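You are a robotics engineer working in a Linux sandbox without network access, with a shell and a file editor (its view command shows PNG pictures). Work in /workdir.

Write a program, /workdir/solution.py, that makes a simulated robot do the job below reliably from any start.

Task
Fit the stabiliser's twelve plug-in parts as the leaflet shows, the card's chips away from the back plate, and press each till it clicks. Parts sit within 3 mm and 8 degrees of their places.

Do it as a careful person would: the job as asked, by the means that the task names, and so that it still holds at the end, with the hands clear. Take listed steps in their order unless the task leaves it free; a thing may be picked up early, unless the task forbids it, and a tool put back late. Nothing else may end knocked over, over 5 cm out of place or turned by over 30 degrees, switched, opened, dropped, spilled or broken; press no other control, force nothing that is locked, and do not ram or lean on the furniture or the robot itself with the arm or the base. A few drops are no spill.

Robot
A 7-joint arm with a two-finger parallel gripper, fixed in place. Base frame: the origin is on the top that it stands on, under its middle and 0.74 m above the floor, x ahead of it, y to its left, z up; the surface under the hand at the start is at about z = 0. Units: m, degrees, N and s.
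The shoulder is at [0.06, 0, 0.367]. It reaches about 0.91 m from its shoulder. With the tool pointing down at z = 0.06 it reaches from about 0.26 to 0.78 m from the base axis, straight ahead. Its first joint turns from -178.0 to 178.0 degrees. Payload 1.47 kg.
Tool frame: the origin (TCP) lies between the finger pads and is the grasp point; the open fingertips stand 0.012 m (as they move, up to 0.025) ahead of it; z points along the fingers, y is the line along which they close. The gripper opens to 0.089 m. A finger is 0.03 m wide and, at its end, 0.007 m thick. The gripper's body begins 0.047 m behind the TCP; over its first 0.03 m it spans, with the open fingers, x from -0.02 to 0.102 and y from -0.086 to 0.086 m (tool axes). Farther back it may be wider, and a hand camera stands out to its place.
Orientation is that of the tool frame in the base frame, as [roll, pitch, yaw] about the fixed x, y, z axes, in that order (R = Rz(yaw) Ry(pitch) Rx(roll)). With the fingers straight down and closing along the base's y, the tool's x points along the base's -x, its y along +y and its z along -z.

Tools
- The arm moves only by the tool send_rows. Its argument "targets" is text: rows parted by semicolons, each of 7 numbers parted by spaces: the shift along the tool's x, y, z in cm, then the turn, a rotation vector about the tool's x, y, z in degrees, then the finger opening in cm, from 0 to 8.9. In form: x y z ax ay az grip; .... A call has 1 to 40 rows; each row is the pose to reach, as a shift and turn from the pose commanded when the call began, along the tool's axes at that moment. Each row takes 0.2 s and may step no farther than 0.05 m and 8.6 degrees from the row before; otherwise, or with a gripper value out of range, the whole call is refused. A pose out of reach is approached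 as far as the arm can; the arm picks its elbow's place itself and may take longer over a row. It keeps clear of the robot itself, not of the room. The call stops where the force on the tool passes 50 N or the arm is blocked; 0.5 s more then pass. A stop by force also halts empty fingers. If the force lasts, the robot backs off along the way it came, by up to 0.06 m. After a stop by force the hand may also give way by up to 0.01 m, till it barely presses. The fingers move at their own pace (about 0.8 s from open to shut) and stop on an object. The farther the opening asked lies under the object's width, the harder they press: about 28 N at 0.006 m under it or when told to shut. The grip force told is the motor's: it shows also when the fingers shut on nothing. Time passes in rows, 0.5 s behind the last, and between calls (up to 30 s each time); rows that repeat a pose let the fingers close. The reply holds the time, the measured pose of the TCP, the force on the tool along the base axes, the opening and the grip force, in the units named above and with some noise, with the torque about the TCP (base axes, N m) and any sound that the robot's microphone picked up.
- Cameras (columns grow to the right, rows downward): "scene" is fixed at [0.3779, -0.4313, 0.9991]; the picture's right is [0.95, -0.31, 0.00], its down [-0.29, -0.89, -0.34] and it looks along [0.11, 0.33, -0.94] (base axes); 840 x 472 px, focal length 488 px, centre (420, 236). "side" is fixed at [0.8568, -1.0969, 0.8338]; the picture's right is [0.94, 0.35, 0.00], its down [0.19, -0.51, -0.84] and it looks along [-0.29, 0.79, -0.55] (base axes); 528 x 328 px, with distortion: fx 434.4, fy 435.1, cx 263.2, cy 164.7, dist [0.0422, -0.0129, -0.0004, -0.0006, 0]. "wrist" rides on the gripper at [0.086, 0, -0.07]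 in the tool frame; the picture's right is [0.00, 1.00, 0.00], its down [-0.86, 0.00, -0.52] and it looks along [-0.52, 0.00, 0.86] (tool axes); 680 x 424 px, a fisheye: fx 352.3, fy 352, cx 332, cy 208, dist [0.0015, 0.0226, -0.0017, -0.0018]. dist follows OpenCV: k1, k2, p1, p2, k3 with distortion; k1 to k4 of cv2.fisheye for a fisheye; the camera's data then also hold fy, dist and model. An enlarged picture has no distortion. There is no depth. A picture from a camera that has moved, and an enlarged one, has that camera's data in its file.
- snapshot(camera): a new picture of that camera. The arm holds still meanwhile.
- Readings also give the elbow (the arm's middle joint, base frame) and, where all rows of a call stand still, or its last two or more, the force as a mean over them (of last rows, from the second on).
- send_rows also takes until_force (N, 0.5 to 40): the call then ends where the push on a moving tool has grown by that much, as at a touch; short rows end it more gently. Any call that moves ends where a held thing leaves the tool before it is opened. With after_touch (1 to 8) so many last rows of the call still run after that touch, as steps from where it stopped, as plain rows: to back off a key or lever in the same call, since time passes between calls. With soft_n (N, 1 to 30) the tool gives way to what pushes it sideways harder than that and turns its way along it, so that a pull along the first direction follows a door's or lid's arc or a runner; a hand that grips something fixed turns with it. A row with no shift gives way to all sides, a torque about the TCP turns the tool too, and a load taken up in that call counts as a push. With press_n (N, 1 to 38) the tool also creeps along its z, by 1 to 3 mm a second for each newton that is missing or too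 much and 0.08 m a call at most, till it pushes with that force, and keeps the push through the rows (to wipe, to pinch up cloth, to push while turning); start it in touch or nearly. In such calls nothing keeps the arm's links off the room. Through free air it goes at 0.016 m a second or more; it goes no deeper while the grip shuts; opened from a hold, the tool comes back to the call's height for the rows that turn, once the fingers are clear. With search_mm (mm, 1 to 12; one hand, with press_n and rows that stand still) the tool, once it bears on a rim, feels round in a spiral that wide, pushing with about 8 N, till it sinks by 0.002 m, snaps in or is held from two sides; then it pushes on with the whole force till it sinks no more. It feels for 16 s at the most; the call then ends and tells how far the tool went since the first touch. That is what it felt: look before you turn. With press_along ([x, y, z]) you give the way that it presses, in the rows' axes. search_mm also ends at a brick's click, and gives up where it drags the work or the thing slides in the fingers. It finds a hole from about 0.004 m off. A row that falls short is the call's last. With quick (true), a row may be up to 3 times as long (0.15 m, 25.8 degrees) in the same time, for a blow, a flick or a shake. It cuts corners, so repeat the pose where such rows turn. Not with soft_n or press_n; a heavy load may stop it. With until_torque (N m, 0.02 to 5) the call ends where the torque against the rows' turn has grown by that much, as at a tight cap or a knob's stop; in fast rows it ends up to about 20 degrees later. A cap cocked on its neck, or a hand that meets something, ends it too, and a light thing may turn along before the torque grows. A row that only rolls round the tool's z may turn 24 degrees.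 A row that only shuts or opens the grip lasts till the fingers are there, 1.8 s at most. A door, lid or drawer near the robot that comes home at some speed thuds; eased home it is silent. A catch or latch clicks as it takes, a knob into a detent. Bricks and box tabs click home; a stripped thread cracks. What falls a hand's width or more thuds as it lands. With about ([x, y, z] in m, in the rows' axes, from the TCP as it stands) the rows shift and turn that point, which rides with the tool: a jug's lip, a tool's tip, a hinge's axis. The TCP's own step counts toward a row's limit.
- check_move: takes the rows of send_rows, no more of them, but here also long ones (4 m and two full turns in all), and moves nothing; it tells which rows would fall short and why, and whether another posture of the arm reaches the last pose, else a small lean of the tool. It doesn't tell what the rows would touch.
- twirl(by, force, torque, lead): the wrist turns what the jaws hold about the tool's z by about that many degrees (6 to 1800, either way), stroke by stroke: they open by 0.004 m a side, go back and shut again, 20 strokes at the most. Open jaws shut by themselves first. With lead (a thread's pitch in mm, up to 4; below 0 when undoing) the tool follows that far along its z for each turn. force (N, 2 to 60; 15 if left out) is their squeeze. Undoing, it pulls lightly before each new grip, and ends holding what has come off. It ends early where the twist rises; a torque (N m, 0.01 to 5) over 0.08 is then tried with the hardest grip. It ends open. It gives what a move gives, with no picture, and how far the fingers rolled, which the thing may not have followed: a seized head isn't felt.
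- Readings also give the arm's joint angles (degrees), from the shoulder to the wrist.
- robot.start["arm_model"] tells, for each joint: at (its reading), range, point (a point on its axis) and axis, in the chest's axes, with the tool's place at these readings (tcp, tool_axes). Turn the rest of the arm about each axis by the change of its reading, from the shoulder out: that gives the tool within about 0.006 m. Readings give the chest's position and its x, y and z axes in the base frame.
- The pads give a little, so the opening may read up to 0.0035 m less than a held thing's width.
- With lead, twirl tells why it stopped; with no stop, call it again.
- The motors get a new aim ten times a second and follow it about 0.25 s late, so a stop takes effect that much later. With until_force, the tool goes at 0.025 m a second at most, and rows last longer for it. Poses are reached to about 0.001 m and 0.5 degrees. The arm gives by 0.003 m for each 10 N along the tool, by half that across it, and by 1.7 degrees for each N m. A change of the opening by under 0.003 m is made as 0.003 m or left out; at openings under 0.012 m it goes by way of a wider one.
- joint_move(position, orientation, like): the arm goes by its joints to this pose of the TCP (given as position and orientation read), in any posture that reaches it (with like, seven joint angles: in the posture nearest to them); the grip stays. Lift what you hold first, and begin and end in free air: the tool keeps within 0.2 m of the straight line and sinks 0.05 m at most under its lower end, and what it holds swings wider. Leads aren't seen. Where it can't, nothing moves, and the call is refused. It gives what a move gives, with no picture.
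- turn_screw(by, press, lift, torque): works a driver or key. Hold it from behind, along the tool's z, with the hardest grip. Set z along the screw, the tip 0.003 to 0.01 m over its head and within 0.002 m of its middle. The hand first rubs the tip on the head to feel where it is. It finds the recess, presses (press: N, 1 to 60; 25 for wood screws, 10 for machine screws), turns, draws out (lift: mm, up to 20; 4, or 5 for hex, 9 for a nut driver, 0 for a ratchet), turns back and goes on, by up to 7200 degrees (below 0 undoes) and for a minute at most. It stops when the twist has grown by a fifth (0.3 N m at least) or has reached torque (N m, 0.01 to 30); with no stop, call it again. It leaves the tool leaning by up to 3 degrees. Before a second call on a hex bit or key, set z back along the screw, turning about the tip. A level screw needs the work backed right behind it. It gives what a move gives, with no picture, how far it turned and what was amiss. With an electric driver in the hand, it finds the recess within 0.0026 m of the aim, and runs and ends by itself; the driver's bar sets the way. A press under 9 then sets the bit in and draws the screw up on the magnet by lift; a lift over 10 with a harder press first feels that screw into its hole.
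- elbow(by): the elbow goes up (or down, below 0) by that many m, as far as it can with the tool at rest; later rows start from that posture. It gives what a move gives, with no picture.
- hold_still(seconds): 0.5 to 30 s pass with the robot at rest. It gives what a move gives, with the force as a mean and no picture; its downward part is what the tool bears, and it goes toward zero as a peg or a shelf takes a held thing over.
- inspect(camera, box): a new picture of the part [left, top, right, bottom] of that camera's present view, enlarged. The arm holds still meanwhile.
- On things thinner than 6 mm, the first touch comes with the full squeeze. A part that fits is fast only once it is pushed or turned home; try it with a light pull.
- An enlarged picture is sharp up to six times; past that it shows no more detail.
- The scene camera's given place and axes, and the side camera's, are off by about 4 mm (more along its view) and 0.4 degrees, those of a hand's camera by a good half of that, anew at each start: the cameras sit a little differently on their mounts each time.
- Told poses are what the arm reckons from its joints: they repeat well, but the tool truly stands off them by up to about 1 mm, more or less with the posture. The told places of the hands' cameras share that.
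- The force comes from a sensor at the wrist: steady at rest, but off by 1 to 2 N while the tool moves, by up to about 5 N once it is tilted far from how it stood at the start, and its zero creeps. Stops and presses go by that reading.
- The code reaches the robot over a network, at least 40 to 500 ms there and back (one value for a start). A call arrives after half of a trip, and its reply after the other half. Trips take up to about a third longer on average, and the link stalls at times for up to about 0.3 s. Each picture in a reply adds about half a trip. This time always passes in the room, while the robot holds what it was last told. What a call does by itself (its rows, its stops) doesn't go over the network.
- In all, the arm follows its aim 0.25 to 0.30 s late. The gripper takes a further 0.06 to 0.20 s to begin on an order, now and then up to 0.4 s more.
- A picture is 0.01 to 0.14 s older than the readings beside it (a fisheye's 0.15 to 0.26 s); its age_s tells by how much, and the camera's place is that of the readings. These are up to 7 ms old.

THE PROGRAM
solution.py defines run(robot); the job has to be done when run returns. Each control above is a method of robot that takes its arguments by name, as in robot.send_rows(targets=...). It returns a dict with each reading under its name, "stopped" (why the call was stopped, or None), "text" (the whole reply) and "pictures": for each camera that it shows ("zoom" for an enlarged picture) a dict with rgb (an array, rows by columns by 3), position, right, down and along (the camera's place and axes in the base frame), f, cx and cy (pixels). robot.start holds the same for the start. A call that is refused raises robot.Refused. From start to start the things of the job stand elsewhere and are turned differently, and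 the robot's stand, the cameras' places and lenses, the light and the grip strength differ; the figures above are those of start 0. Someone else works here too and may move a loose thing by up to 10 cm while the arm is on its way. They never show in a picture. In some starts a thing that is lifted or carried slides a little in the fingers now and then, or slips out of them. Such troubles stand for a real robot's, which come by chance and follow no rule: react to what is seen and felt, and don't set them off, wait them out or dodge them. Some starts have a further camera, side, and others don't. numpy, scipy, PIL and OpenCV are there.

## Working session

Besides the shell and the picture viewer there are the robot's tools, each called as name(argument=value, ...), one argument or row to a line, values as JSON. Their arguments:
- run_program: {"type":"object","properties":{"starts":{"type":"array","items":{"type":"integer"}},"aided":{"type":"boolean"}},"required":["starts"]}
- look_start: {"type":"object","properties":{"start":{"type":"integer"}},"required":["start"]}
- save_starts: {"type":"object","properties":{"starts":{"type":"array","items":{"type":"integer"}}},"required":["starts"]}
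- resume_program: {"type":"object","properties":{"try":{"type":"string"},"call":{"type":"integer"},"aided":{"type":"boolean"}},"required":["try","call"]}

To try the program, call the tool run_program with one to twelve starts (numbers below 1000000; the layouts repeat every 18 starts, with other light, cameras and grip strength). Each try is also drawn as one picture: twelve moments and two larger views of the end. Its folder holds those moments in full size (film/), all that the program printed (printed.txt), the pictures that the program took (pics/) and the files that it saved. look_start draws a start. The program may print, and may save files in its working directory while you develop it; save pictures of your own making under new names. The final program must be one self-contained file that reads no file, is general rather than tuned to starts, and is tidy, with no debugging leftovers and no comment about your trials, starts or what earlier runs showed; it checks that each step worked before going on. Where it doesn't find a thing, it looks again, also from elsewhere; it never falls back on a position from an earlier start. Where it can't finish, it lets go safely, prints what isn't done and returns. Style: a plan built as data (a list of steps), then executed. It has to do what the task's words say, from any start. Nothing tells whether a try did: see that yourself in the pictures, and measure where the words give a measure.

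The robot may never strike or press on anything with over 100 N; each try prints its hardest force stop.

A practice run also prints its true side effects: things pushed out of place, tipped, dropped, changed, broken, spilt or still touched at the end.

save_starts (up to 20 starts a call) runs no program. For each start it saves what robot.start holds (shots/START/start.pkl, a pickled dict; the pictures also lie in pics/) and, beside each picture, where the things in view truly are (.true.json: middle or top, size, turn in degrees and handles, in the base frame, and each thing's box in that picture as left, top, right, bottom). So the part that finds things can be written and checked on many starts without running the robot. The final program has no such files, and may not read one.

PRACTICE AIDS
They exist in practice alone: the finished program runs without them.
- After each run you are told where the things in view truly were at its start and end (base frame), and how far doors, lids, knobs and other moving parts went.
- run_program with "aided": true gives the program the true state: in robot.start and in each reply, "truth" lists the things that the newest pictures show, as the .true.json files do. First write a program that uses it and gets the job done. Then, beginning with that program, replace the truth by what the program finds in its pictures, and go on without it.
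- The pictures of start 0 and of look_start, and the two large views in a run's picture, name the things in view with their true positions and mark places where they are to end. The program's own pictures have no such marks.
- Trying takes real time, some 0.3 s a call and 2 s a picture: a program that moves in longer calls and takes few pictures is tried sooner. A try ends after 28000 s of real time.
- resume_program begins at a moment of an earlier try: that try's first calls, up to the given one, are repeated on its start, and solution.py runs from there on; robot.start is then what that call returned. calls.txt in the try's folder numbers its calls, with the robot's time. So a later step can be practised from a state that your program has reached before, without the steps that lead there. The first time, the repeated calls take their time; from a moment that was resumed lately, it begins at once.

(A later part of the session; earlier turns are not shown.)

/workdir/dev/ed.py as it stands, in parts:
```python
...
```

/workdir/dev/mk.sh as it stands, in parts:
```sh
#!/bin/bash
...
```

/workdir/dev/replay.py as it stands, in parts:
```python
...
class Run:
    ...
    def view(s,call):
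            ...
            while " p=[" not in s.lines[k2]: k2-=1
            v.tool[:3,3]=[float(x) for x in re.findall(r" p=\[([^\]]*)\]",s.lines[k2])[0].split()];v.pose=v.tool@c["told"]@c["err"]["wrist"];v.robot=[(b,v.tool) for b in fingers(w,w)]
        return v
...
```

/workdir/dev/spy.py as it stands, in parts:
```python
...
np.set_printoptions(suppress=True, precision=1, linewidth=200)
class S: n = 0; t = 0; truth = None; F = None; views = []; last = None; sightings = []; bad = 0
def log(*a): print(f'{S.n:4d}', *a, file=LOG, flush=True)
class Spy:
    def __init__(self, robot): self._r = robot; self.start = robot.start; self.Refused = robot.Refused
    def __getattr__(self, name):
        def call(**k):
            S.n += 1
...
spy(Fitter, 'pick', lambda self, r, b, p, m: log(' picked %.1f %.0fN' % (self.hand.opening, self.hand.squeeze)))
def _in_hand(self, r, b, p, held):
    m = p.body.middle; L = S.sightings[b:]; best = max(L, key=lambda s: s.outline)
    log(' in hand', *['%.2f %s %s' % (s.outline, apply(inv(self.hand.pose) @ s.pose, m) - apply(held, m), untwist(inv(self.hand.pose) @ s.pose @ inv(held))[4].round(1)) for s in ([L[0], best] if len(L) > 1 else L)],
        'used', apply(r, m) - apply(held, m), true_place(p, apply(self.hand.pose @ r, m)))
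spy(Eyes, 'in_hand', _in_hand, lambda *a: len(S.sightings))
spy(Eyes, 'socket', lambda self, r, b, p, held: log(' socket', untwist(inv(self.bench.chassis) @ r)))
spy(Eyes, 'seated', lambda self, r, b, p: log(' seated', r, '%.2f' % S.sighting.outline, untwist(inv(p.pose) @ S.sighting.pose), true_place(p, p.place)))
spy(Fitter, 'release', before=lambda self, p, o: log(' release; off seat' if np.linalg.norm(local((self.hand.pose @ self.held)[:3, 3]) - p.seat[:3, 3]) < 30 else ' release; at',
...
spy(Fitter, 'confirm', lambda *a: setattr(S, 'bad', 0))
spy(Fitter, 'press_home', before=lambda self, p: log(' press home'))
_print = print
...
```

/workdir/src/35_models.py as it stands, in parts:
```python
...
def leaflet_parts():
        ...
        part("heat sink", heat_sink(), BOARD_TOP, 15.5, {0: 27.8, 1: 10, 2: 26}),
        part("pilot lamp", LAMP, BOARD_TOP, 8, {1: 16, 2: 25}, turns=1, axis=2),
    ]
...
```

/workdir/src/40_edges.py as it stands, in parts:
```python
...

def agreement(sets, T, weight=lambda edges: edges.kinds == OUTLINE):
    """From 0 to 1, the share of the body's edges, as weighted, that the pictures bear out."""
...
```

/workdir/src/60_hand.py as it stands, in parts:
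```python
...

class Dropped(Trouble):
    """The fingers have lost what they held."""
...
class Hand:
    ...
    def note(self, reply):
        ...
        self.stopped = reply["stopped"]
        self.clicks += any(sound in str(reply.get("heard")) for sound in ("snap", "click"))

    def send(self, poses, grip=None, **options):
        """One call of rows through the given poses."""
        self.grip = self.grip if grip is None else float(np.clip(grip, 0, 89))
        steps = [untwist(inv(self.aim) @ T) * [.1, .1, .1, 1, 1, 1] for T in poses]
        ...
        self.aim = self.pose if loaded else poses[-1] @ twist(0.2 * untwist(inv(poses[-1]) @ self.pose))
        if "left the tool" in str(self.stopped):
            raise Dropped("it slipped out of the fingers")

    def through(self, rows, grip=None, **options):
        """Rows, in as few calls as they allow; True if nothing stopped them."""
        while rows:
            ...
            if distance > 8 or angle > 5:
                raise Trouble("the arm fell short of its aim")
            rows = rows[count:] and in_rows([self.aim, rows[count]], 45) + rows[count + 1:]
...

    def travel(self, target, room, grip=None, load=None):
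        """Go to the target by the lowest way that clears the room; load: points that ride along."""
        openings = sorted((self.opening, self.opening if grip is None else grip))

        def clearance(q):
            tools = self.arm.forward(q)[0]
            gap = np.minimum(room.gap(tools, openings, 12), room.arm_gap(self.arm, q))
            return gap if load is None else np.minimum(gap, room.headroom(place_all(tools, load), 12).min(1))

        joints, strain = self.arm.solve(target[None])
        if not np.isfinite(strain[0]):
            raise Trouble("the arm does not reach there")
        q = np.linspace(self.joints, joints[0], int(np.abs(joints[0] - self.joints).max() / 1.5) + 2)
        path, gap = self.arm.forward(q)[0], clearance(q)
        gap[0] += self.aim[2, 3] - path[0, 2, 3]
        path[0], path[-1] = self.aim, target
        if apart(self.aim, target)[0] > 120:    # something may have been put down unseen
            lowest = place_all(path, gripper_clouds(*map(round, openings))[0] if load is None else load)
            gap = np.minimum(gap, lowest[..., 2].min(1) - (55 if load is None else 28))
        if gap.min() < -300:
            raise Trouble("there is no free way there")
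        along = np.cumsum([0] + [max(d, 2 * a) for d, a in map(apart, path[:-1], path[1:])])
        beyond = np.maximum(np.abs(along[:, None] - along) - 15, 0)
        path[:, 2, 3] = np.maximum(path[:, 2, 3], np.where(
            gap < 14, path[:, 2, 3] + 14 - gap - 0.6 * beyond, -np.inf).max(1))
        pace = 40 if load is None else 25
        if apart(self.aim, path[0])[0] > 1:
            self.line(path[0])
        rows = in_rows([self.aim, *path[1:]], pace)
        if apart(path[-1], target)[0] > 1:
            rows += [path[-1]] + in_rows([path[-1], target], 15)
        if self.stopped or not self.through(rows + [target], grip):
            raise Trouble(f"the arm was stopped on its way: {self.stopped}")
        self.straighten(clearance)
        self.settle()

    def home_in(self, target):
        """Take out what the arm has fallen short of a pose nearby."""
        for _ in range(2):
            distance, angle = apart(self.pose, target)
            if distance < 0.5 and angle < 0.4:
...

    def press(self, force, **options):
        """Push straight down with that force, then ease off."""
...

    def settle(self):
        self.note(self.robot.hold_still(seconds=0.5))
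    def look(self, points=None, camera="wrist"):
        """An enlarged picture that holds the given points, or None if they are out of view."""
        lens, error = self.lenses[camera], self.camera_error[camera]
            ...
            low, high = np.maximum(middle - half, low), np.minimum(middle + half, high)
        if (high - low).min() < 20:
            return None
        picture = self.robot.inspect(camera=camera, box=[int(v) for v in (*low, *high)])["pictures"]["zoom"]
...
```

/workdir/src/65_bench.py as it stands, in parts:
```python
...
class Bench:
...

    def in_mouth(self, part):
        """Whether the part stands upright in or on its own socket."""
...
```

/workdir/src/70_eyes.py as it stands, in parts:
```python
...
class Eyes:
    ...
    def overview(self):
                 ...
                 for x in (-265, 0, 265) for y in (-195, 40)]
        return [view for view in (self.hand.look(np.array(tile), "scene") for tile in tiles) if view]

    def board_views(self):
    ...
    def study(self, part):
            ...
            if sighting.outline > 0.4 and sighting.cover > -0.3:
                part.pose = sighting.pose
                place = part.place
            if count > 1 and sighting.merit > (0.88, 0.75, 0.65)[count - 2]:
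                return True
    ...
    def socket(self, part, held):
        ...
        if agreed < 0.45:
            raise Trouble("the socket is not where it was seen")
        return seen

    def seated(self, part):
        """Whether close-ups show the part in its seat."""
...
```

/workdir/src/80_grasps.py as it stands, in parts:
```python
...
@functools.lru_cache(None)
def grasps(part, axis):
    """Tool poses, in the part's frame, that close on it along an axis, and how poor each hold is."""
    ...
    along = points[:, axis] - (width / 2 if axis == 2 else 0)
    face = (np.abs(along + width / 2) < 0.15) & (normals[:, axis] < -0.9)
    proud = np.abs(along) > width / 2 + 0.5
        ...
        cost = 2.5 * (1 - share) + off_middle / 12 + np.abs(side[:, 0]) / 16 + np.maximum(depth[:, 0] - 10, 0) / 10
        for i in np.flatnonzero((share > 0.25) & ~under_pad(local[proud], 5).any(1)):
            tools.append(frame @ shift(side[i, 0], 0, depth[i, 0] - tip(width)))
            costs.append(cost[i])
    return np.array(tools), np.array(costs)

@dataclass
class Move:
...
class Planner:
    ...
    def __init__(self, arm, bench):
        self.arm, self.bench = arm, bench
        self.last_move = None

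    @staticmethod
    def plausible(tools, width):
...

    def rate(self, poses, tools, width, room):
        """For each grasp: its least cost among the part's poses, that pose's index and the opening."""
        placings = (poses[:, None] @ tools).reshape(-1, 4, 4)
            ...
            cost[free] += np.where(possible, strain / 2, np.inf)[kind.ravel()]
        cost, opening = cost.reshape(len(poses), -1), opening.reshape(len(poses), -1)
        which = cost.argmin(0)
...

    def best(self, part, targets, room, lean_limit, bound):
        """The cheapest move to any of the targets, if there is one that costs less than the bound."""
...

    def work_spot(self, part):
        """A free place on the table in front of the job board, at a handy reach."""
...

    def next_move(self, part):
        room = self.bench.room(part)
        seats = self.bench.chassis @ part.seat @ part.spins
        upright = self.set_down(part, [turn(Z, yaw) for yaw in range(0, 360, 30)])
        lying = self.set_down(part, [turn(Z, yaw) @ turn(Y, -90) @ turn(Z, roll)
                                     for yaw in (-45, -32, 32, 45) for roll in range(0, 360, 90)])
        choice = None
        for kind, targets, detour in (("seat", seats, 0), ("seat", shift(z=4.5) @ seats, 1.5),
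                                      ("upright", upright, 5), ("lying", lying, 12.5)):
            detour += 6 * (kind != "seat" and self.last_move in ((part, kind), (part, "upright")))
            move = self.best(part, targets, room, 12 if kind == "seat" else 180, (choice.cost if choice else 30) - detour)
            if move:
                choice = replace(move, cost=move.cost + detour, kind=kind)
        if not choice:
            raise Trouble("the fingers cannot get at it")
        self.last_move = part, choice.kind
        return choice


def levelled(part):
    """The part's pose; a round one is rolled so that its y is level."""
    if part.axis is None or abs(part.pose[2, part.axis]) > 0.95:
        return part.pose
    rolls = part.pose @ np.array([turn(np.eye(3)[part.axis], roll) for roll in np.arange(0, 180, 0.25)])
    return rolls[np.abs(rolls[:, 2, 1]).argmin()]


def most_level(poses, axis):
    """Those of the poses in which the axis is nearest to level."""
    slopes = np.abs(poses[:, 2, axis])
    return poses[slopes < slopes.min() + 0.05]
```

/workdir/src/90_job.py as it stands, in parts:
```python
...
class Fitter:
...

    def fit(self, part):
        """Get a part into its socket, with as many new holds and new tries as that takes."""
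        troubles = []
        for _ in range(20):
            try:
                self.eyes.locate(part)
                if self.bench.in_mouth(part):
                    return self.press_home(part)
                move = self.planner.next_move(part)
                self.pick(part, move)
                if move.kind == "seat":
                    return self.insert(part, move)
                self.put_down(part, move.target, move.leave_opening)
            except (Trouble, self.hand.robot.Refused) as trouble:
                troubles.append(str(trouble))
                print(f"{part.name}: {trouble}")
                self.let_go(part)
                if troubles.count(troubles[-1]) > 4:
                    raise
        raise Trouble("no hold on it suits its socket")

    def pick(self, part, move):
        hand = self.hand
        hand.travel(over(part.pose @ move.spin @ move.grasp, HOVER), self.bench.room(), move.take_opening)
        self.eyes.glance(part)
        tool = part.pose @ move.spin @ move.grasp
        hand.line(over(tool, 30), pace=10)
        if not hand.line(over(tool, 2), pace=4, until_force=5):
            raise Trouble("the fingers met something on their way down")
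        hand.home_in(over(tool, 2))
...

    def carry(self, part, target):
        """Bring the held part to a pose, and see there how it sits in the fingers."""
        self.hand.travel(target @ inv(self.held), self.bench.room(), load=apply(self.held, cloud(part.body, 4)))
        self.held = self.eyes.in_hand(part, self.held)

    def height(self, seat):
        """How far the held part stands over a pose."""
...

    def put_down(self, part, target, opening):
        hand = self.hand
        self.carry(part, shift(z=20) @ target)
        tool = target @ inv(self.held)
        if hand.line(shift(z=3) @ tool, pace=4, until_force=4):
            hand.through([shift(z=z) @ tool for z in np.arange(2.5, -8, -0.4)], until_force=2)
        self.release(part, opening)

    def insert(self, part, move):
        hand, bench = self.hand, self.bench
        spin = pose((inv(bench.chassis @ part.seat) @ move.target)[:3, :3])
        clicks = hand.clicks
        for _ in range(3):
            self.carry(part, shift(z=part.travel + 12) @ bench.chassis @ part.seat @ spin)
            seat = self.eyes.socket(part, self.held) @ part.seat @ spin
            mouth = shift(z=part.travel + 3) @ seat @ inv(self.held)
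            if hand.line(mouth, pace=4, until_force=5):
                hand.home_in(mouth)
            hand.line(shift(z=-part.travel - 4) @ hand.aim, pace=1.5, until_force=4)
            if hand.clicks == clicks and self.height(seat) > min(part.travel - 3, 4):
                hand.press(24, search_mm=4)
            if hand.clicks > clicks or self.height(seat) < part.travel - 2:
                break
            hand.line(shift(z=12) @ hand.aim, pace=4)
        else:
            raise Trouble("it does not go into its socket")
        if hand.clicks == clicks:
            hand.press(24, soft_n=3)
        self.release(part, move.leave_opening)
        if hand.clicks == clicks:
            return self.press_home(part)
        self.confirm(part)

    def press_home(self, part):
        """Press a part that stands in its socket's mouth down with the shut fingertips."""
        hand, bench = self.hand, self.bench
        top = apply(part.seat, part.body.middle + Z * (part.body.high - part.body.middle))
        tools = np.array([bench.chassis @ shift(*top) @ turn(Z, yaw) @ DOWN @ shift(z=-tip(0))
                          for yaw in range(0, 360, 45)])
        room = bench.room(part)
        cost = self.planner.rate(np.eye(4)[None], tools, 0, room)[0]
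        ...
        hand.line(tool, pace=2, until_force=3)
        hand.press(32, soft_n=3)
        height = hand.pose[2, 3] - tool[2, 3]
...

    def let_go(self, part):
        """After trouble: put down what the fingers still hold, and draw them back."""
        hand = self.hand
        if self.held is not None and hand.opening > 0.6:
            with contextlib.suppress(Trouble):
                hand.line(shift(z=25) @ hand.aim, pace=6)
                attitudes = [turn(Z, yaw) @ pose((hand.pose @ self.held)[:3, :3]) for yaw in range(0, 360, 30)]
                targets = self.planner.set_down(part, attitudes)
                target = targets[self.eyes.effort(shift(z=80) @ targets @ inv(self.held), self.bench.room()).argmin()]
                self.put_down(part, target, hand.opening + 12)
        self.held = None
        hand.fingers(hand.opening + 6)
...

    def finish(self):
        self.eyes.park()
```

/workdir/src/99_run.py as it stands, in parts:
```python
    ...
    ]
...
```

```bash
cd /workdir/dev; python3 - <<'E'
from ed import *
sub('40','weight=lambda edges: edges.kinds == OUTLINE','weight=lambda edges: np.where(edges.kinds == OUTLINE, 1, 0.08)')
# ---- hand
sub('60','''        self.clicks += any(sound in str(reply.get("heard")) for sound in ("snap", "click"))
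''','''        self.clicks += any(sound in str(reply.get("heard")) for sound in ("snap", "click"))
        if "left the tool" in str(self.stopped):
            self.aim = self.pose
            raise Dropped("it slipped out of the fingers")
''')
sub('60','''        if "left the tool" in str(self.stopped):
            raise Dropped("it slipped out of the fingers")

    def through''','''
    def through''')
sub('60','''class Dropped(Trouble):''','''class FellShort(Trouble):
    """The arm has not got where it was sent."""


class Dropped(Trouble):''')
sub('60','raise Trouble("the arm fell short of its aim")','raise FellShort("the arm fell short of its aim")')
between('60','    def travel(self','    def home_in(','''    def travel(self, target, room, grip=None, load=None):
        """Go to the target by a way that clears the room, and rest there; load: points that ride along."""
        openings = sorted((self.opening, self.opening if grip is None else grip))
        lowest = gripper_clouds(*map(round, openings))[0] if load is None else load

        def clearance(q):
            tools = self.arm.forward(q)[0]
            points = place_all(tools, lowest)
            gaps = [room.gap(tools, openings, 12), room.arm_gap(self.arm, q), room.headroom(points, 12).min(1)]
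            if apart(tools[0], tools[-1])[0] > 120:     # something may have been put down unseen
                gaps.append(points[..., 2].min(1) - (55 if load is None else 28))
            return np.min(gaps, 0)

        (joints,), (strain,) = self.arm.solve(target[None])
        if not np.isfinite(strain):
            raise Trouble("the arm does not reach there")
        q = np.linspace(self.joints, joints, int(np.abs(joints - self.joints).max() / 1.5) + 2)
        wrist_flips = np.abs(q[:, 5]).min() < 12 and np.abs(q[:, 4]).max() > 25
        if not (wrist_flips and self.swing(target, joints, clearance, grip)):
            try:
                self.glide(target, q, clearance(q), grip, 40 if load is None else 25)
                if np.abs(joints - self.joints).max() > 25:
                    self.swing(target, joints, clearance, grip)
            except FellShort:
                if not self.swing(target, joints, clearance, grip):
                    raise
        self.settle()

    def glide(self, target, q, gap, grip, pace):
        """Follow in rows the way that the joint angles q make, lifted wherever the gap under it is small."""
        if gap.min() < -300:
            raise Trouble("there is no free way there")
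        path = self.arm.forward(q)[0]
        path[0], path[-1] = self.aim, target
        along = np.cumsum([0] + [max(d, 2 * a) for d, a in map(apart, path[:-1], path[1:])])
        beyond = np.maximum(np.abs(along[:, None] - along) - 15, 0)
        path[:, 2, 3] = np.maximum(path[:, 2, 3], np.where(
            gap < 14, path[:, 2, 3] + 14 - gap - 0.6 * beyond, -np.inf).max(1))
        if apart(self.aim, path[0])[0] > 1:
            self.go(in_rows([self.aim, path[0]]))
        rows = in_rows([self.aim, *path[1:]], pace)
        if apart(path[-1], target)[0] > 1:
            rows += [path[-1]] + in_rows([path[-1], target], 15)
        self.go(rows + [target], grip)

    def swing(self, target, joints, clearance, grip):
        """Go by the joints, in which rows let the posture stray, as high as need be; False if that cannot be."""
        for rise in (0, 40, 90, 160):
            ends = shift(z=rise) @ np.array([self.aim, target])
            q, reached = self.arm.follow(ends, [self.joints, joints])
            if reached.all() and clearance(np.linspace(*q, 60)).min() > 10:
                if rise or grip not in (None, self.grip):
                    self.go(in_rows([self.aim, ends[0]]), grip)
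                angles = Rotation.from_matrix(ends[1, :3, :3]).as_euler("xyz", degrees=True)
                try:
                    self.note(self.robot.joint_move(position=(ends[1, :3, 3] / 1000).tolist(),
                                                    orientation=angles.tolist(), like=q[1].tolist()))
                except self.robot.Refused:
                    if rise:
                        self.go(in_rows([self.aim, shift(z=-rise) @ ends[0]], 15))
                    return False
                self.aim = self.pose if self.stopped else ends[1]
                if self.stopped:
                    raise Trouble(f"the arm was stopped on its way: {self.stopped}")
                if rise:
                    self.go(in_rows([self.aim, target], 15))
                return True
        return False

    def go(self, rows, grip=None):
        if not self.through(rows, grip):
            raise Trouble(f"the arm was stopped on its way: {self.stopped}")

''')
between('60','    def press(self','    def settle(','''    def press(self, force):
        """Push down with that force, then ease off. The aim leans inwards, as the arm gives outwards."""
        way = (unit(-Z - 0.4 * unit(self.aim[:3, 3] * [1, 1, 0])) @ self.aim[:3, :3]).tolist()
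        self.send([self.aim] * 8, press_n=force, press_along=way)
        self.send([self.aim] * 5, press_n=1, press_along=way)

    def feel_in(self, force):
        """Feel round on a rim for the hole, and push the held part into it."""
        way = (-Z @ self.aim[:3, :3]).tolist()
        self.send([self.aim] * 8, press_n=force, press_along=way, search_mm=4)
        if self.force[2] > 4:
            self.send([self.aim] * 5, press_n=1, press_along=way)

''')
sub('60','given points, or None if they are out of view."""','given points."""')
sub('60','''        if (high - low).min() < 20:
            return None''','''        if (high - low).min() < 20:
            raise Trouble("the place is out of the camera's view")''')
# ---- eyes
sub('70','''        return [view for view in (self.hand.look(np.array(tile), "scene") for tile in tiles) if view]
''','''        views = []
        for tile in tiles:
            with contextlib.suppress(Trouble):
                views.append(self.hand.look(np.array(tile), "scene"))
        return views
''')
sub('70','''            raise Trouble("the socket is not where it was seen")
''','''            raise Trouble("the socket is not where it was seen")
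        if apart(bench.chassis, seen)[0] > 1.5:
            bench.set_chassis(pose(seen[:3, :3], [*seen[:2, 3], bench.chassis[2, 3]]))
''')
between('70','    def seated(',None,'''    def shows_seated(self, part, views):
        things = functools.partial(self.bench.in_sight, without=part)
        sighting = refine(part, views, part.pose, things, (1.5, 1.5, 1.5, 1, 1, 1))
        return sighting.outline > 0.45 and apart(part.pose, sighting.pose)[0] < 2.5

    def seated(self, part, from_here=True):
        """Whether close-ups show the part in its seat."""
        self.hand.settle()
        views = [self.hand.look(ball(part.place, part.body.radius + 14))] if from_here else []
        while not (views and self.shows_seated(part, views)):
            if len(views) == 3:
                return False
            views.append(self.close_up(part.place, part.body.radius + 14, views, part))
        return True

    def missing(self):
        """The fitted parts that are no longer to be seen in their seats; the cover hides the fuses."""
        self.park()
        view = self.hand.look(ball(self.bench.at(0, -25, 35), 140), "scene")
        return [part for part in self.bench.parts if part.body is not FUSE
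                and not (self.shows_seated(part, [view]) or self.seated(part, from_here=False))]
''')
sub('70','''                part.pose = sighting.pose
                place = part.place
''','''                part.pose = self.bench.rested(part.body, sighting.pose)
                place = part.place
''')
sub('65','''    def in_mouth(''','''    def rested(self, body, T):
        """The pose, set flat on the surface under it if it nearly lies so."""
        middle, up = apply(T, body.middle), T[:3, np.abs(T[2, :3]).argmax()]
        up = up * np.sign(up[2])
        flat = shift(*middle) @ turn(np.cross(up, Z), np.degrees(1) * (up[2] > 0.9994)) @ shift(*-middle) @ T
        drop = apply(flat, body.points)[:, 2].min() - self.ground(middle[None])[0]
        return shift(z=-drop) @ flat if abs(drop) < 1.5 else T

    def in_mouth(''')
# ---- planner
sub('80','''        self.last_move = None
''','''        self.last_move = None
        self.shunned = []       # tool poses that have led to trouble
''')
sub('80','''        cost, opening = cost.reshape''','''        for tool in self.shunned:
            cost += 1.5 * ((np.linalg.norm(placings[:, :3, 3] - tool[:3, 3], axis=1) < 15)
                           & ((placings[:, :3, :3] * tool[:3, :3]).sum((1, 2)) > 2.9))
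        cost, opening = cost.reshape''')
sub('80','''    def next_move(''','''    def learn(self, failed):
        """Take note that a move has failed, at the given tool pose if that may be to blame."""
        self.last_move = None
        if failed is not None:
            self.shunned.append(failed)

    def next_move(''')
# ---- job
between('90','    def fit(self','    def pick(','''    def fit(self, part):
        """Get a part into its socket, with as many new holds and new tries as that takes."""
        troubles = []
        part.fitted, self.planner.shunned = False, []
        for _ in range(24):
            tool = None
            try:
                if len(troubles) > 1 and troubles[-1] == troubles[-2]:
                    self.eyes.survey()
                self.eyes.locate(part)
                if self.bench.in_mouth(part):
                    return self.press_home(part)
                move = self.planner.next_move(part)
                tool = part.pose @ move.spin @ move.grasp
                self.pick(part, move)
                tool = move.target @ move.grasp
                if move.kind == "seat":
                    return self.insert(part, move)
                self.put_down(part, move.target, move.leave_opening)
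            except (Trouble, self.hand.robot.Refused) as trouble:
                print(f"{part.name}: {trouble}")
                troubles.append(str(trouble))
                self.planner.learn(None if isinstance(trouble, Dropped) else tool)
                self.let_go(part)
                if troubles.count(troubles[-1]) > 4:
                    raise
        raise Trouble("no hold on it suits its socket")

''')
between('90','    def carry(','    def height(','''    def carry(self, part, target):
        self.hand.travel(target @ inv(self.held), self.bench.room(), load=apply(self.held, cloud(part.body, 4)))

''')
between('90','    def put_down(','    def press_home(','''    def put_down(self, part, target, opening):
        hand = self.hand
        self.carry(part, shift(z=20) @ target)
        tool = target @ inv(self.held)
        hand.through([shift(z=z) @ tool for z in (*range(17, 2, -3), *np.arange(3, -8, -0.4))], until_force=2.5)
        self.release(part, opening)

    def insert(self, part, move):
        hand = self.hand
        spin = pose((inv(self.bench.chassis @ part.seat) @ move.target)[:3, :3])
        clicks = hand.clicks
        for _ in range(2):
            self.carry(part, shift(z=part.travel + 14) @ self.bench.chassis @ part.seat @ spin)
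            self.held = self.eyes.in_hand(part, self.held)
            seat = self.eyes.socket(part, self.held) @ part.seat @ spin
            mouth = shift(z=part.travel + 3) @ seat @ inv(self.held)
            if hand.line(mouth, pace=4, until_force=5):
                hand.home_in(mouth)
            self.push_in(part, seat)
            if hand.clicks > clicks or self.height(seat) < part.travel - 2:
                break
            hand.line(shift(z=12) @ hand.aim, pace=4)
        else:
            raise Trouble("it does not go into its socket")
        self.release(part, move.leave_opening)
        if hand.clicks == clicks:
            return self.press_home(part)
        self.confirm(part)

    def push_in(self, part, seat):
        """Lower the held part into its socket and press, until it clicks or goes no deeper."""
        hand, clicks = self.hand, self.hand.clicks
        hand.line(shift(z=-part.travel - 7) @ hand.aim, pace=1.5, until_force=9)
        for on_rim in (self.height(seat) > part.travel - 2, True):
            if on_rim and hand.clicks == clicks:
                hand.feel_in(24)
            if hand.clicks == clicks:
                hand.press(26)
            if hand.clicks > clicks or self.height(seat) < 2.5 or on_rim:
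                return

''')
sub('90','hand.press(32, soft_n=3)','hand.press(34)')
between('90','    def let_go(',None,'''    def let_go(self, part):
        """After trouble: put down what the fingers still hold, and draw them back."""
        hand = self.hand
        if self.held is not None and hand.opening > 0.6:
            with contextlib.suppress(Trouble):
                hand.line(shift(z=25) @ hand.aim, pace=6)
                attitudes = [turn(Z, yaw) @ pose((hand.pose @ self.held)[:3, :3]) for yaw in range(0, 360, 30)]
                targets = self.planner.set_down(part, attitudes)
                effort = self.eyes.effort(shift(z=80) @ targets @ inv(self.held), self.bench.room())
                return self.put_down(part, targets[effort.argmin()], hand.opening + 12)
        with contextlib.suppress(Trouble):
            if self.held is not None and hand.opening > 0.6:
                hand.line(shift(z=-hand.aim[2, 3]) @ hand.aim, pace=4, until_force=3)
                self.release(part, hand.opening + 6)
        self.held = None
        with contextlib.suppress(Trouble):
            hand.fingers(hand.opening + 6)
            hand.line(over(hand.aim, max(110 - hand.aim[2, 3], 10)), pace=10)

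    def check(self):
        """See that every part still sits in its place, and fit again any that does not."""
        for part in self.eyes.missing():
            self.fit(part)

''')
sub('99','''        ("take the hand clear", fitter.finish),''','''        ("check the finished board", fitter.check),
        ("take the hand clear", fitter.eyes.park),''')
sub('99','''            return
''','''            with contextlib.suppress(Trouble, robot.Refused):
                fitter.hand.line(shift(z=max(250 - fitter.hand.aim[2, 3], 0)) @ fitter.hand.aim)
            return
''')
E
sed -i "s/spy(Eyes, 'seated', lambda self, r, b, p:/spy(Eyes, 'seated', lambda self, r, b, p, **k:/" spy.py
python3 - <<'E'
s=open('/workdir/dev/spy.py').read()
a=s.index('def _in_hand');b=s.index("spy(Eyes, 'in_hand'")
s=s[:a]+'''def _in_hand(self, r, b, p, held):
    m = p.body.middle
    log(' in hand', apply(r, m) - apply(held, m), true_place(p, apply(self.hand.pose @ r, m)))
spy(Fitter, 'carry', lambda self, r, b, p, t: log(' carried', true_place(p, apply(self.hand.pose @ self.held, p.body.middle)) if S.truth else ''))
spy(Hand, 'swing', lambda self, r, b, t, j, *a: log(' swing', r, b.round(), '->', self.joints.round()) if not r or np.abs(j - self.joints).max() > 10 else None, lambda self, *a: self.joints)
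'''+s[b:]
s=s.replace("spy(Fitter, 'carry', lambda self, r, b, p, t: log(' carried', true_place(p, apply(self.hand.pose @ self.held, p.body.middle)) if S.truth else ''))\n","")
open('/workdir/dev/spy.py','w').write(s)
E
cat > t18.py <<'E'
from replay import *
R=Run('023_start19');arm=R.arm();b=R.bench(46)
for p in b.parts: p.pose=None
P=Planner(arm,b)
for p in b.parts:
    if p.name in('blue relay','orange relay','rear fuse','front fuse','control card'): p.pose=b.chassis@p.seat;p.fitted=True;continue
    out=[]
    for yaw in (-45,32):
      for roll in (0,90):
        p.pose=P.set_down(p,[turn(Z,yaw)@turn(Y,-90)@turn(Z,roll)])[0];P.last_move=None
        try: m=P.next_move(p);out.append('%s %.1f'%(m.kind,m.cost))
        except Trouble: out.append('none')
    p.pose=P.set_down(p,[turn(X,180)])[0];seq=[]
    for k in range(5):
        try: m=P.next_move(p);seq.append('%s %.1f'%(m.kind,m.cost));p.pose=m.target
        except Trouble: seq.append('none');break
        if m.kind=='seat':break
    print(p.name,out,'upside down:',seq)
    p.pose=b.chassis@p.seat;p.fitted=True
E
timeout 500 python3 -u t18.py
```

```text
black relay ['upright 6.6', 'upright 6.2', 'upright 6.4', 'upright 6.1'] upside down: ['lying 19.8', 'upright 6.2', 'seat 0.2']
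fuse cover ['upright 6.2', 'upright 6.2', 'upright 6.0', 'upright 6.0'] upside down: ['lying 20.1', 'upright 6.2', 'seat 0.4']
green link block ['upright 7.8', 'lying 13.2', 'upright 7.2', 'upright 9.0'] upside down: ['lying 22.7', 'upright 7.4', 'seat 0.2']
grey link block ['upright 8.7', 'lying 13.5', 'upright 7.9', 'upright 9.0'] upside down: ['none']
trimmer cap ['lying 12.5', 'lying 12.5', 'lying 12.5', 'lying 12.5'] upside down: ['lying 22.9', 'lying 18.5', 'lying 18.5', 'lying 18.5', 'lying 18.5']
heat sink ['upright 6.3', 'lying 13.0', 'upright 6.2', 'upright 9.3'] upside down: ['lying 20.2', 'upright 6.4', 'seat 0.4']
pilot lamp ['upright 9.9', 'upright 9.9', 'upright 8.2', 'upright 8.2'] upside down: ['lying 23.3', 'upright 8.4', 'seat 1.0']
```

```bash
cd /workdir/dev; python3 - <<'E'
from ed import *
sub('80','np.abs(along + width / 2) < 0.15','np.abs(along + width / 2) < 0.35')
sub('80','''    def rate(self, poses, tools, width, room):
        """For each grasp: its least cost among the part's poses, that pose's index and the opening."""''','''    def rate(self, poses, tools, width, room, extras=0.0):
        """For each grasp: its least cost among the part's poses, that pose's index and the opening."""''')
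sub('80','cost, opening = cost.reshape(len(poses), -1), opening.reshape(len(poses), -1)','cost, opening = cost.reshape(len(poses), -1) + np.reshape(extras, (-1, 1)), opening.reshape(len(poses), -1)')
between('80','    def best(self','    def work_spot','''    def best(self, part, start, targets, room, bound, extras=0.0, lean_limit=180):
        """The cheapest move from the start to any of the targets, if there is one below the bound."""
        choice, extras = None, np.broadcast_to(extras, len(targets))
        for axis, width in part.widths.items():
            tools, cost = grasps(part, axis)
            starts = levelled(part, start) @ part.spins
            starts, level = starts[most_level(starts, axis)], np.abs(targets[:, 2, axis]) < 0.05
            if axis == part.axis:   # rolling it comes to the same as leaning the tool
                starts, level = starts[:1], level & (np.abs(targets[:, 2, 2]) > 0.999)
            if not level.any():
                continue
            ends, least = targets[level], extras[level].min()
            at_end = ends[:, None] @ tools
            lean = np.degrees(np.arccos(np.clip(-at_end[..., 2, 2], -1, 1))).min(0)
            cost = cost + lean / min(lean_limit, 90)
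            use = self.plausible(starts[:, None] @ tools, width).any(0) & self.plausible(at_end, width).any(0)
            order = np.flatnonzero(use & (lean < lean_limit))
            order = order[np.argsort(cost[order])]
            for batch in np.array_split(order, len(order) // 100 + 1):
                if not len(batch) or cost[batch[0]] + least + 0.3 > bound:
                    break
                take, spin, take_opening = self.rate(starts, tools[batch], width, room)
                total = cost[batch] + take
                hopeful = np.flatnonzero(total + least < bound)
                if len(hopeful):
                    leave, end, leave_opening = self.rate(ends, tools[batch[hopeful]], width, room, extras[level])
                    k = (total[hopeful] + leave).argmin()
                    i = hopeful[k]
                    if total[i] + leave[k] < bound:
                        bound = total[i] + leave[k]
                        choice = Move(bound, width, inv(start) @ starts[spin[i]], tools[batch[i]],
                                      ends[end[k]], take_opening[i], leave_opening[k])
        return choice

''')
between('80','    def next_move(',None,'''    def next_move(self, part):
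        room = self.bench.room(part)
        seats = self.bench.chassis @ part.seat @ part.spins
        upright = self.set_down(part, [turn(Z, yaw) for yaw in range(0, 360, 30)])
        choice = None

        def consider(kind, targets, detour, **options):
            nonlocal choice
            detour += 6 * (kind != "seat" and self.last_move in ((part, kind), (part, "upright")))
            move = self.best(part, part.pose, targets, room, (choice.cost if choice else 40) - detour, **options)
            if move:
                choice = replace(move, cost=move.cost + detour, kind=kind)

        consider("seat", seats, 0, lean_limit=12)
        consider("seat", shift(z=4.5) @ seats, 1.5, lean_limit=12)
        consider("upright", upright, 5)
        if not choice or choice.cost > 12.5:
            lying = distinct(part, self.set_down(part, [turn(Z, yaw) @ turn(Y, -90) @ turn(Z, roll)
                                                        for yaw in range(0, 360, 30) for roll in (0, 90, 180, 270)]), 5)
            onward = [self.best(part, T, upright, room, 6) for T in lying]
            consider("lying", lying, 10, extras=[move.cost if move else 10 for move in onward])
        if not choice:
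            raise Trouble("the fingers cannot get at it")
        self.last_move = part, choice.kind
        return choice


def levelled(part, T):
    """A part's pose; a round one is rolled so that its y is level."""
    if part.axis is None or abs(T[2, part.axis]) > 0.95:
        return T
    rolls = T @ np.array([turn(np.eye(3)[part.axis], roll) for roll in np.arange(0, 180, 0.25)])
    return rolls[np.abs(rolls[:, 2, 1]).argmin()]


def most_level(poses, axis):
    """In which of the poses the axis is nearest to level."""
    slopes = np.abs(poses[:, 2, axis])
    return slopes < slopes.min() + 0.05
''')
E
sed -i "s/print(p.name,out,'upside down:',seq)/print(p.name,out,'upside down:',seq,round(time.time()-t0));t0=time.time()/; s/^P=Planner(arm,b)/P=Planner(arm,b);t0=time.time()/" t18.py; timeout 550 python3 -u t18.py
```

```text
black relay ['upright 6.6', 'upright 6.2', 'upright 6.4', 'upright 6.1'] upside down: ['lying 18.4', 'upright 6.1', 'seat 0.2'] 9
fuse cover ['upright 6.2', 'upright 6.2', 'upright 6.0', 'upright 6.0'] upside down: ['lying 18.7', 'upright 6.3', 'seat 0.4'] 9
green link block ['upright 7.8', 'lying 14.2', 'upright 7.2', 'upright 9.0'] upside down: ['lying 22.5', 'upright 7.2', 'seat 0.2'] 11
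grey link block ['upright 8.7', 'lying 14.4', 'upright 7.9', 'upright 9.0'] upside down: ['none'] 10
trimmer cap ['lying 20.0', 'lying 20.0', 'lying 20.0', 'lying 20.0'] upside down: ['lying 30.4', 'lying 26.0', 'lying 26.0', 'lying 26.0', 'lying 26.0'] 10
heat sink ['upright 6.3', 'lying 14.7', 'upright 6.2', 'upright 9.3'] upside down: ['lying 18.8', 'upright 6.4', 'seat 0.4'] 14
pilot lamp ['upright 9.9', 'upright 9.9', 'upright 8.2', 'upright 8.2'] upside down: ['lying 24.3', 'upright 8.5', 'seat 1.0'] 7
```

```bash
cd /workdir/dev; cat > /tmp/a.py <<'E'
import sys
sys.path.insert(0,'/workdir/dev')
from replay import *
src=open('/workdir/src/80_grasps.py').read().replace('share > 0.25','share > 0.08').replace('costs.append(cost[i])','costs.append(share[i])')
exec(src[:src.index('@dataclass')].replace('def grasps','def grasps2'))
R=Run('023_start19');arm=R.arm();b=R.bench(46)
for p in b.parts: p.pose=None
P=Planner(arm,b);room=b.room()
L=lambda T:np.round(np.degrees(np.arccos(-T[...,2,2]))*np.sign(T[...,2,0]+1e-3))
for name,att in (('grey link block',turn(X,180)),('grey link block',turn(Z,60)@turn(X,180)),('green link block',turn(X,180)),('trimmer cap',turn(Z,32)@turn(Y,-90))):
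    p=part_of(b,name);T=P.set_down(p,[att])[0]
    targets=P.set_down(p,[turn(Z,yaw)@turn(Y,-90)@turn(Z,roll) for yaw in range(0,360,30) for roll in (0,90,180,270)]) if 'link' in name else P.set_down(p,[turn(Z,y) for y in range(0,360,30)])
    for axis,w in p.widths.items():
        tools,share=grasps2(p,axis);starts=levelled(p,T)@p.spins;starts=starts[most_level(starts,axis)];ends=targets[np.abs(targets[:,2,axis])<.05]
        if abs(starts[0,2,axis])>.1: continue
        use=P.plausible(starts[:,None]@tools,w).any(0)&P.plausible(ends[:,None]@tools,w).any(0)
        tools,share=tools[use],share[use]
        take,i,_=P.rate(starts,tools,w,room);leave,j,_=P.rate(ends,tools,w,room)
        print(name,axis,use.sum(),np.isfinite(take).sum(),np.isfinite(leave).sum())
        for k in np.argsort(-share)[:6]: print('   ',share[k].round(2),take[k].round(1),leave[k].round(1),L(starts[i[k]]@tools[k]),L(ends[j[k]]@tools[k]))
        ok=np.isfinite(take+leave)
        if ok.any(): k=np.argmax(share*ok);print('  best',share[k].round(2),take[k].round(1),leave[k].round(1),L(starts[i[k]]@tools[k]),L(ends[j[k]]@tools[k]))
E
timeout 200 python3 -u /tmp/a.py
```

```text
grey link block 0 8 2 6
    0.24 inf inf -25.0 65.0
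    0.24 inf inf -25.0 -115.0
    0.17 inf 1.1 -25.0 65.0
    0.17 inf 1.1 -25.0 65.0
    0.1 0.6 0.9 -25.0 65.0
    0.1 0.6 0.9 -25.0 65.0
  best 0.1 0.6 0.9 -25.0 65.0
grey link block 1 60 20 38
    0.31 inf inf 65.0 -25.0
    0.31 inf inf 65.0 155.0
    0.3 inf 0.4 -25.0 65.0
    0.3 inf 0.4 -25.0 65.0
    0.23 inf inf 55.0 -35.0
    0.23 inf inf 55.0 145.0
  best 0.15 0.6 0.3 -25.0 65.0
grey link block 0 8 2 6
    0.24 inf inf -25.0 65.0
    0.24 inf inf -25.0 -115.0
    0.17 inf 1.1 -25.0 65.0
    0.17 inf 1.1 -25.0 65.0
    0.1 0.6 0.9 -25.0 65.0
    0.1 0.6 0.9 -25.0 65.0
  best 0.1 0.6 0.9 -25.0 65.0
grey link block 1 60 40 38
    0.31 1.0 inf 65.0 -25.0
    0.31 1.0 inf 65.0 155.0
    0.3 inf 0.4 -25.0 65.0
    0.3 inf 0.4 -25.0 65.0
    0.23 inf inf 55.0 -35.0
    0.23 inf inf 55.0 145.0
  best 0.22 0.8 0.7 65.0 -25.0
green link block 0 8 2 6
    0.24 inf inf -25.0 65.0
    0.24 inf inf -25.0 -115.0
    0.17 inf 1.1 -25.0 65.0
    0.17 inf 1.1 -25.0 65.0
    0.1 0.6 0.9 -25.0 65.0
    0.1 0.6 0.9 -25.0 65.0
  best 0.1 0.6 0.9 -25.0 65.0
green link block 1 190 66 144
    0.69 inf inf 65.0 -25.0
    0.69 inf inf 65.0 155.0
    0.61 inf 0.8 65.0 -25.0
    0.61 inf 0.8 65.0 -25.0
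    0.55 inf 1.1 -25.0 65.0
    0.55 inf 1.1 -25.0 65.0
  best 0.43 0.6 0.9 -25.0 65.0
trimmer cap 1 2 0 0
    0.11 inf inf -115.0 -25.0
    0.11 inf inf 65.0 -25.0
```

```bash
cd /workdir/dev; python3 - <<'E'
from ed import *
between('80','    def next_move(','def levelled','''    def next_move(self, part):
        room = self.bench.room(part)
        choice = None

        def consider(kind, targets, detour, **options):
            nonlocal choice
            detour += 6 * (kind != "seat" and self.last_move in ((part, kind), (part, "upright")))
            move = self.best(part, part.pose, targets, room, (choice.cost if choice else 40) - detour, **options)
            if move:
                choice = replace(move, cost=move.cost + detour, kind=kind)

        def all_round(rests):
            return self.set_down(part, [turn(Z, yaw) @ rest for rest in rests for yaw in range(0, 360, 30)])

        seats, upright = self.bench.chassis @ part.seat @ part.spins, all_round([np.eye(4)])
        consider("seat", seats, 0, lean_limit=12)
        consider("seat", shift(z=4.5) @ seats, 1.5, lean_limit=12)
        consider("upright", upright, 5)
        consider("upright", all_round(tipped(part.body, np.eye(4))), 7.5)
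        if not choice or choice.cost > 12.5:
            for rest in distinct(part, [turn(Y, -90) @ turn(Z, roll) for roll in (0, 90, 180, 270)], 15):
                onward = [self.best(part, T, upright, room, 6) for T in all_round([rest])]
                onward = [move.cost if move else 10 for move in onward]
                consider("lying", all_round([rest]), 10, extras=onward)
                consider("lying", all_round(tipped(part.body, rest)), 12.5, extras=onward * 4)
        if not choice:
            raise Trouble("the fingers cannot get at it")
        self.last_move = part, choice.kind
        return choice


def tipped(body, rest):
    """Four attitudes, each tipped a little, from which a body falls back to the given one."""
    points = apply(rest, body.points - body.middle)
    foot = points[points[:, 2] < points[:, 2].min() + 0.3]
    return [turn(np.cross(Z, way), min(0.4 * np.degrees(np.arctan2((foot @ way).max(), -foot[0, 2])), 20)) @ rest
            for way in (X, -X, Y, -Y)]


''')
sub('35','{1: 16, 2: 25}','{1: 16}')
E
timeout 550 python3 -u t18.py
```

```text
black relay ['upright 6.6', 'upright 6.2', 'upright 6.4', 'upright 6.1'] upside down: ['lying 18.4', 'upright 6.1', 'seat 0.2'] 11
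fuse cover ['upright 6.2', 'upright 6.2', 'upright 6.0', 'upright 6.0'] upside down: ['lying 18.7', 'upright 6.3', 'seat 0.4'] 11
green link block ['upright 7.8', 'upright 11.1', 'upright 7.2', 'upright 9.0'] upside down: ['lying 22.5', 'upright 7.2', 'seat 0.2'] 8
grey link block ['upright 8.7', 'upright 11.1', 'upright 7.9', 'upright 9.0'] upside down: ['lying 24.3', 'upright 10.5', 'seat 1.1'] 8
trimmer cap ['upright 10.5', 'upright 10.5', 'upright 9.7', 'upright 9.7'] upside down: ['lying 30.4', 'upright 10.4', 'seat 1.8'] 4
heat sink ['upright 6.3', 'upright 11.4', 'upright 6.2', 'upright 9.3'] upside down: ['lying 18.8', 'upright 6.4', 'seat 0.4'] 9
pilot lamp ['upright 9.9', 'upright 9.9', 'upright 8.2', 'upright 8.2'] upside down: ['lying 23.6', 'upright 12.6', 'seat 1.3'] 7
```

```bash
cd /workdir; cat > dev/show.sh <<'E'
#!/bin/bash
# show.sh RUN... : the logs' essentials, one line per part
for r in "$@"; do for d in /workdir/runs/$r*; do echo "== $(basename $d)"; python3 - $d/log.txt <<'P'
import sys,re
line='';name=None
for l in open(sys.argv[1]):
    l=l.rstrip();n=l[:4].strip();t=l[5:]
    m=re.match(r'([A-Z ]+) real (\d+)',t)
    if m:
        if m.group(1)!=name: print(line);name=m.group(1);line=f'{n} {name.lower()}:'
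        if name=='END': line+=' '+m.group(2)
    elif t.startswith(' move'): line+=' '+t.split()[1][:2].upper()+t.split()[3]
    elif t.startswith('   *'): line+=' snap' if 'snap' in t else ' ['+t[t.index(' w=')+3:].strip()+']' if 'stopped' in t or 'left' in t else ' p'
    elif t.startswith(' press home'): line+=' tip'
    elif t.startswith('SAID'): line+=f' <{n} {t[5:].split(": ")[-1]}>'
    elif 'False' in t: line+=f' ({n} {t.split()[0]} no)'
    elif t.startswith((' survey',' sweep')): line+=' '+t.replace('; missing []','').strip()
    elif t.startswith('REFUSED'): line+=f' ({n} refused)'
    elif t.startswith(' swing'): line+=f' ({n} swing off)'
    elif t.startswith(' in hand'):
        v=[float(x) for g in re.findall(r'\[([^\]]*)\]',t) for x in g.split()]
        if max(map(abs,v))>2: line+=f' ({n}{t})'
    elif 'Error' in l or 'limit' in l: line+=' !! '+l
print(line)
P
done; done
E
dev/show.sh 023_start19; dev/mk.sh
```

```text
== 023_start19
 survey
45 blue relay: UP6.8 SE0.2 snap
105 orange relay: UP7.0 SE0.2 p p snap p
169 black relay: LY14.2 UP6.4 SE0.2 (247 in hand 0.49 [0.2 0.1 0.2] 0.4 0.76 [-3.9  0.5  3.3] -1.7 used [-3.8  0.5  3.3] truth-est [3.2 4.  4.4]) p p tip p p <263 it does not click home> SE0.5 snap
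294 rear fuse: SE4.1 (313 in hand 0.43 [-0.1 -0.1 -0. ] -0.2 0.70 [-3.  0.  3.] -20.8 used [-2.9  0.1  3. ] truth-est [1.7 2.3 2.8]) p p tip snap p
329 front fuse: SE6.0 (349 in hand 0.48 [0.2 0.  0.2] -0.1 0.81 [-2.5  0.   2.7] -19.9 used [-2.5  0.   2.7] truth-est [2.3 1.6 2.5]) snap p
358 fuse cover: SE1.5 snap p
393 control card: SE1.2 snap
421 green link block: LY13.9 [0.0/19.5  stopped in row 18: the held thing left the tool] <441 it slipped out of the fingers> survey LY19.5 UP9.2 <488 the arm fell short of its aim> LY19.7 LY19.3 UP9.0 SE0.2 snap p (608 seated no) <608 it is not seen in its place> tip p p
629 grey link block: UP8.7 SE0.1 snap p
682 trimmer cap: SE2.7 snap p
714 heat sink: LY15.4 UP9.4 [0.0/19.5  stopped in row 18: the held thing left the tool] <753 it slipped out of the fingers> survey (777 study no) survey (795 study no) sweep (831 study no) !!  832 dev limit
832 end: 592
```

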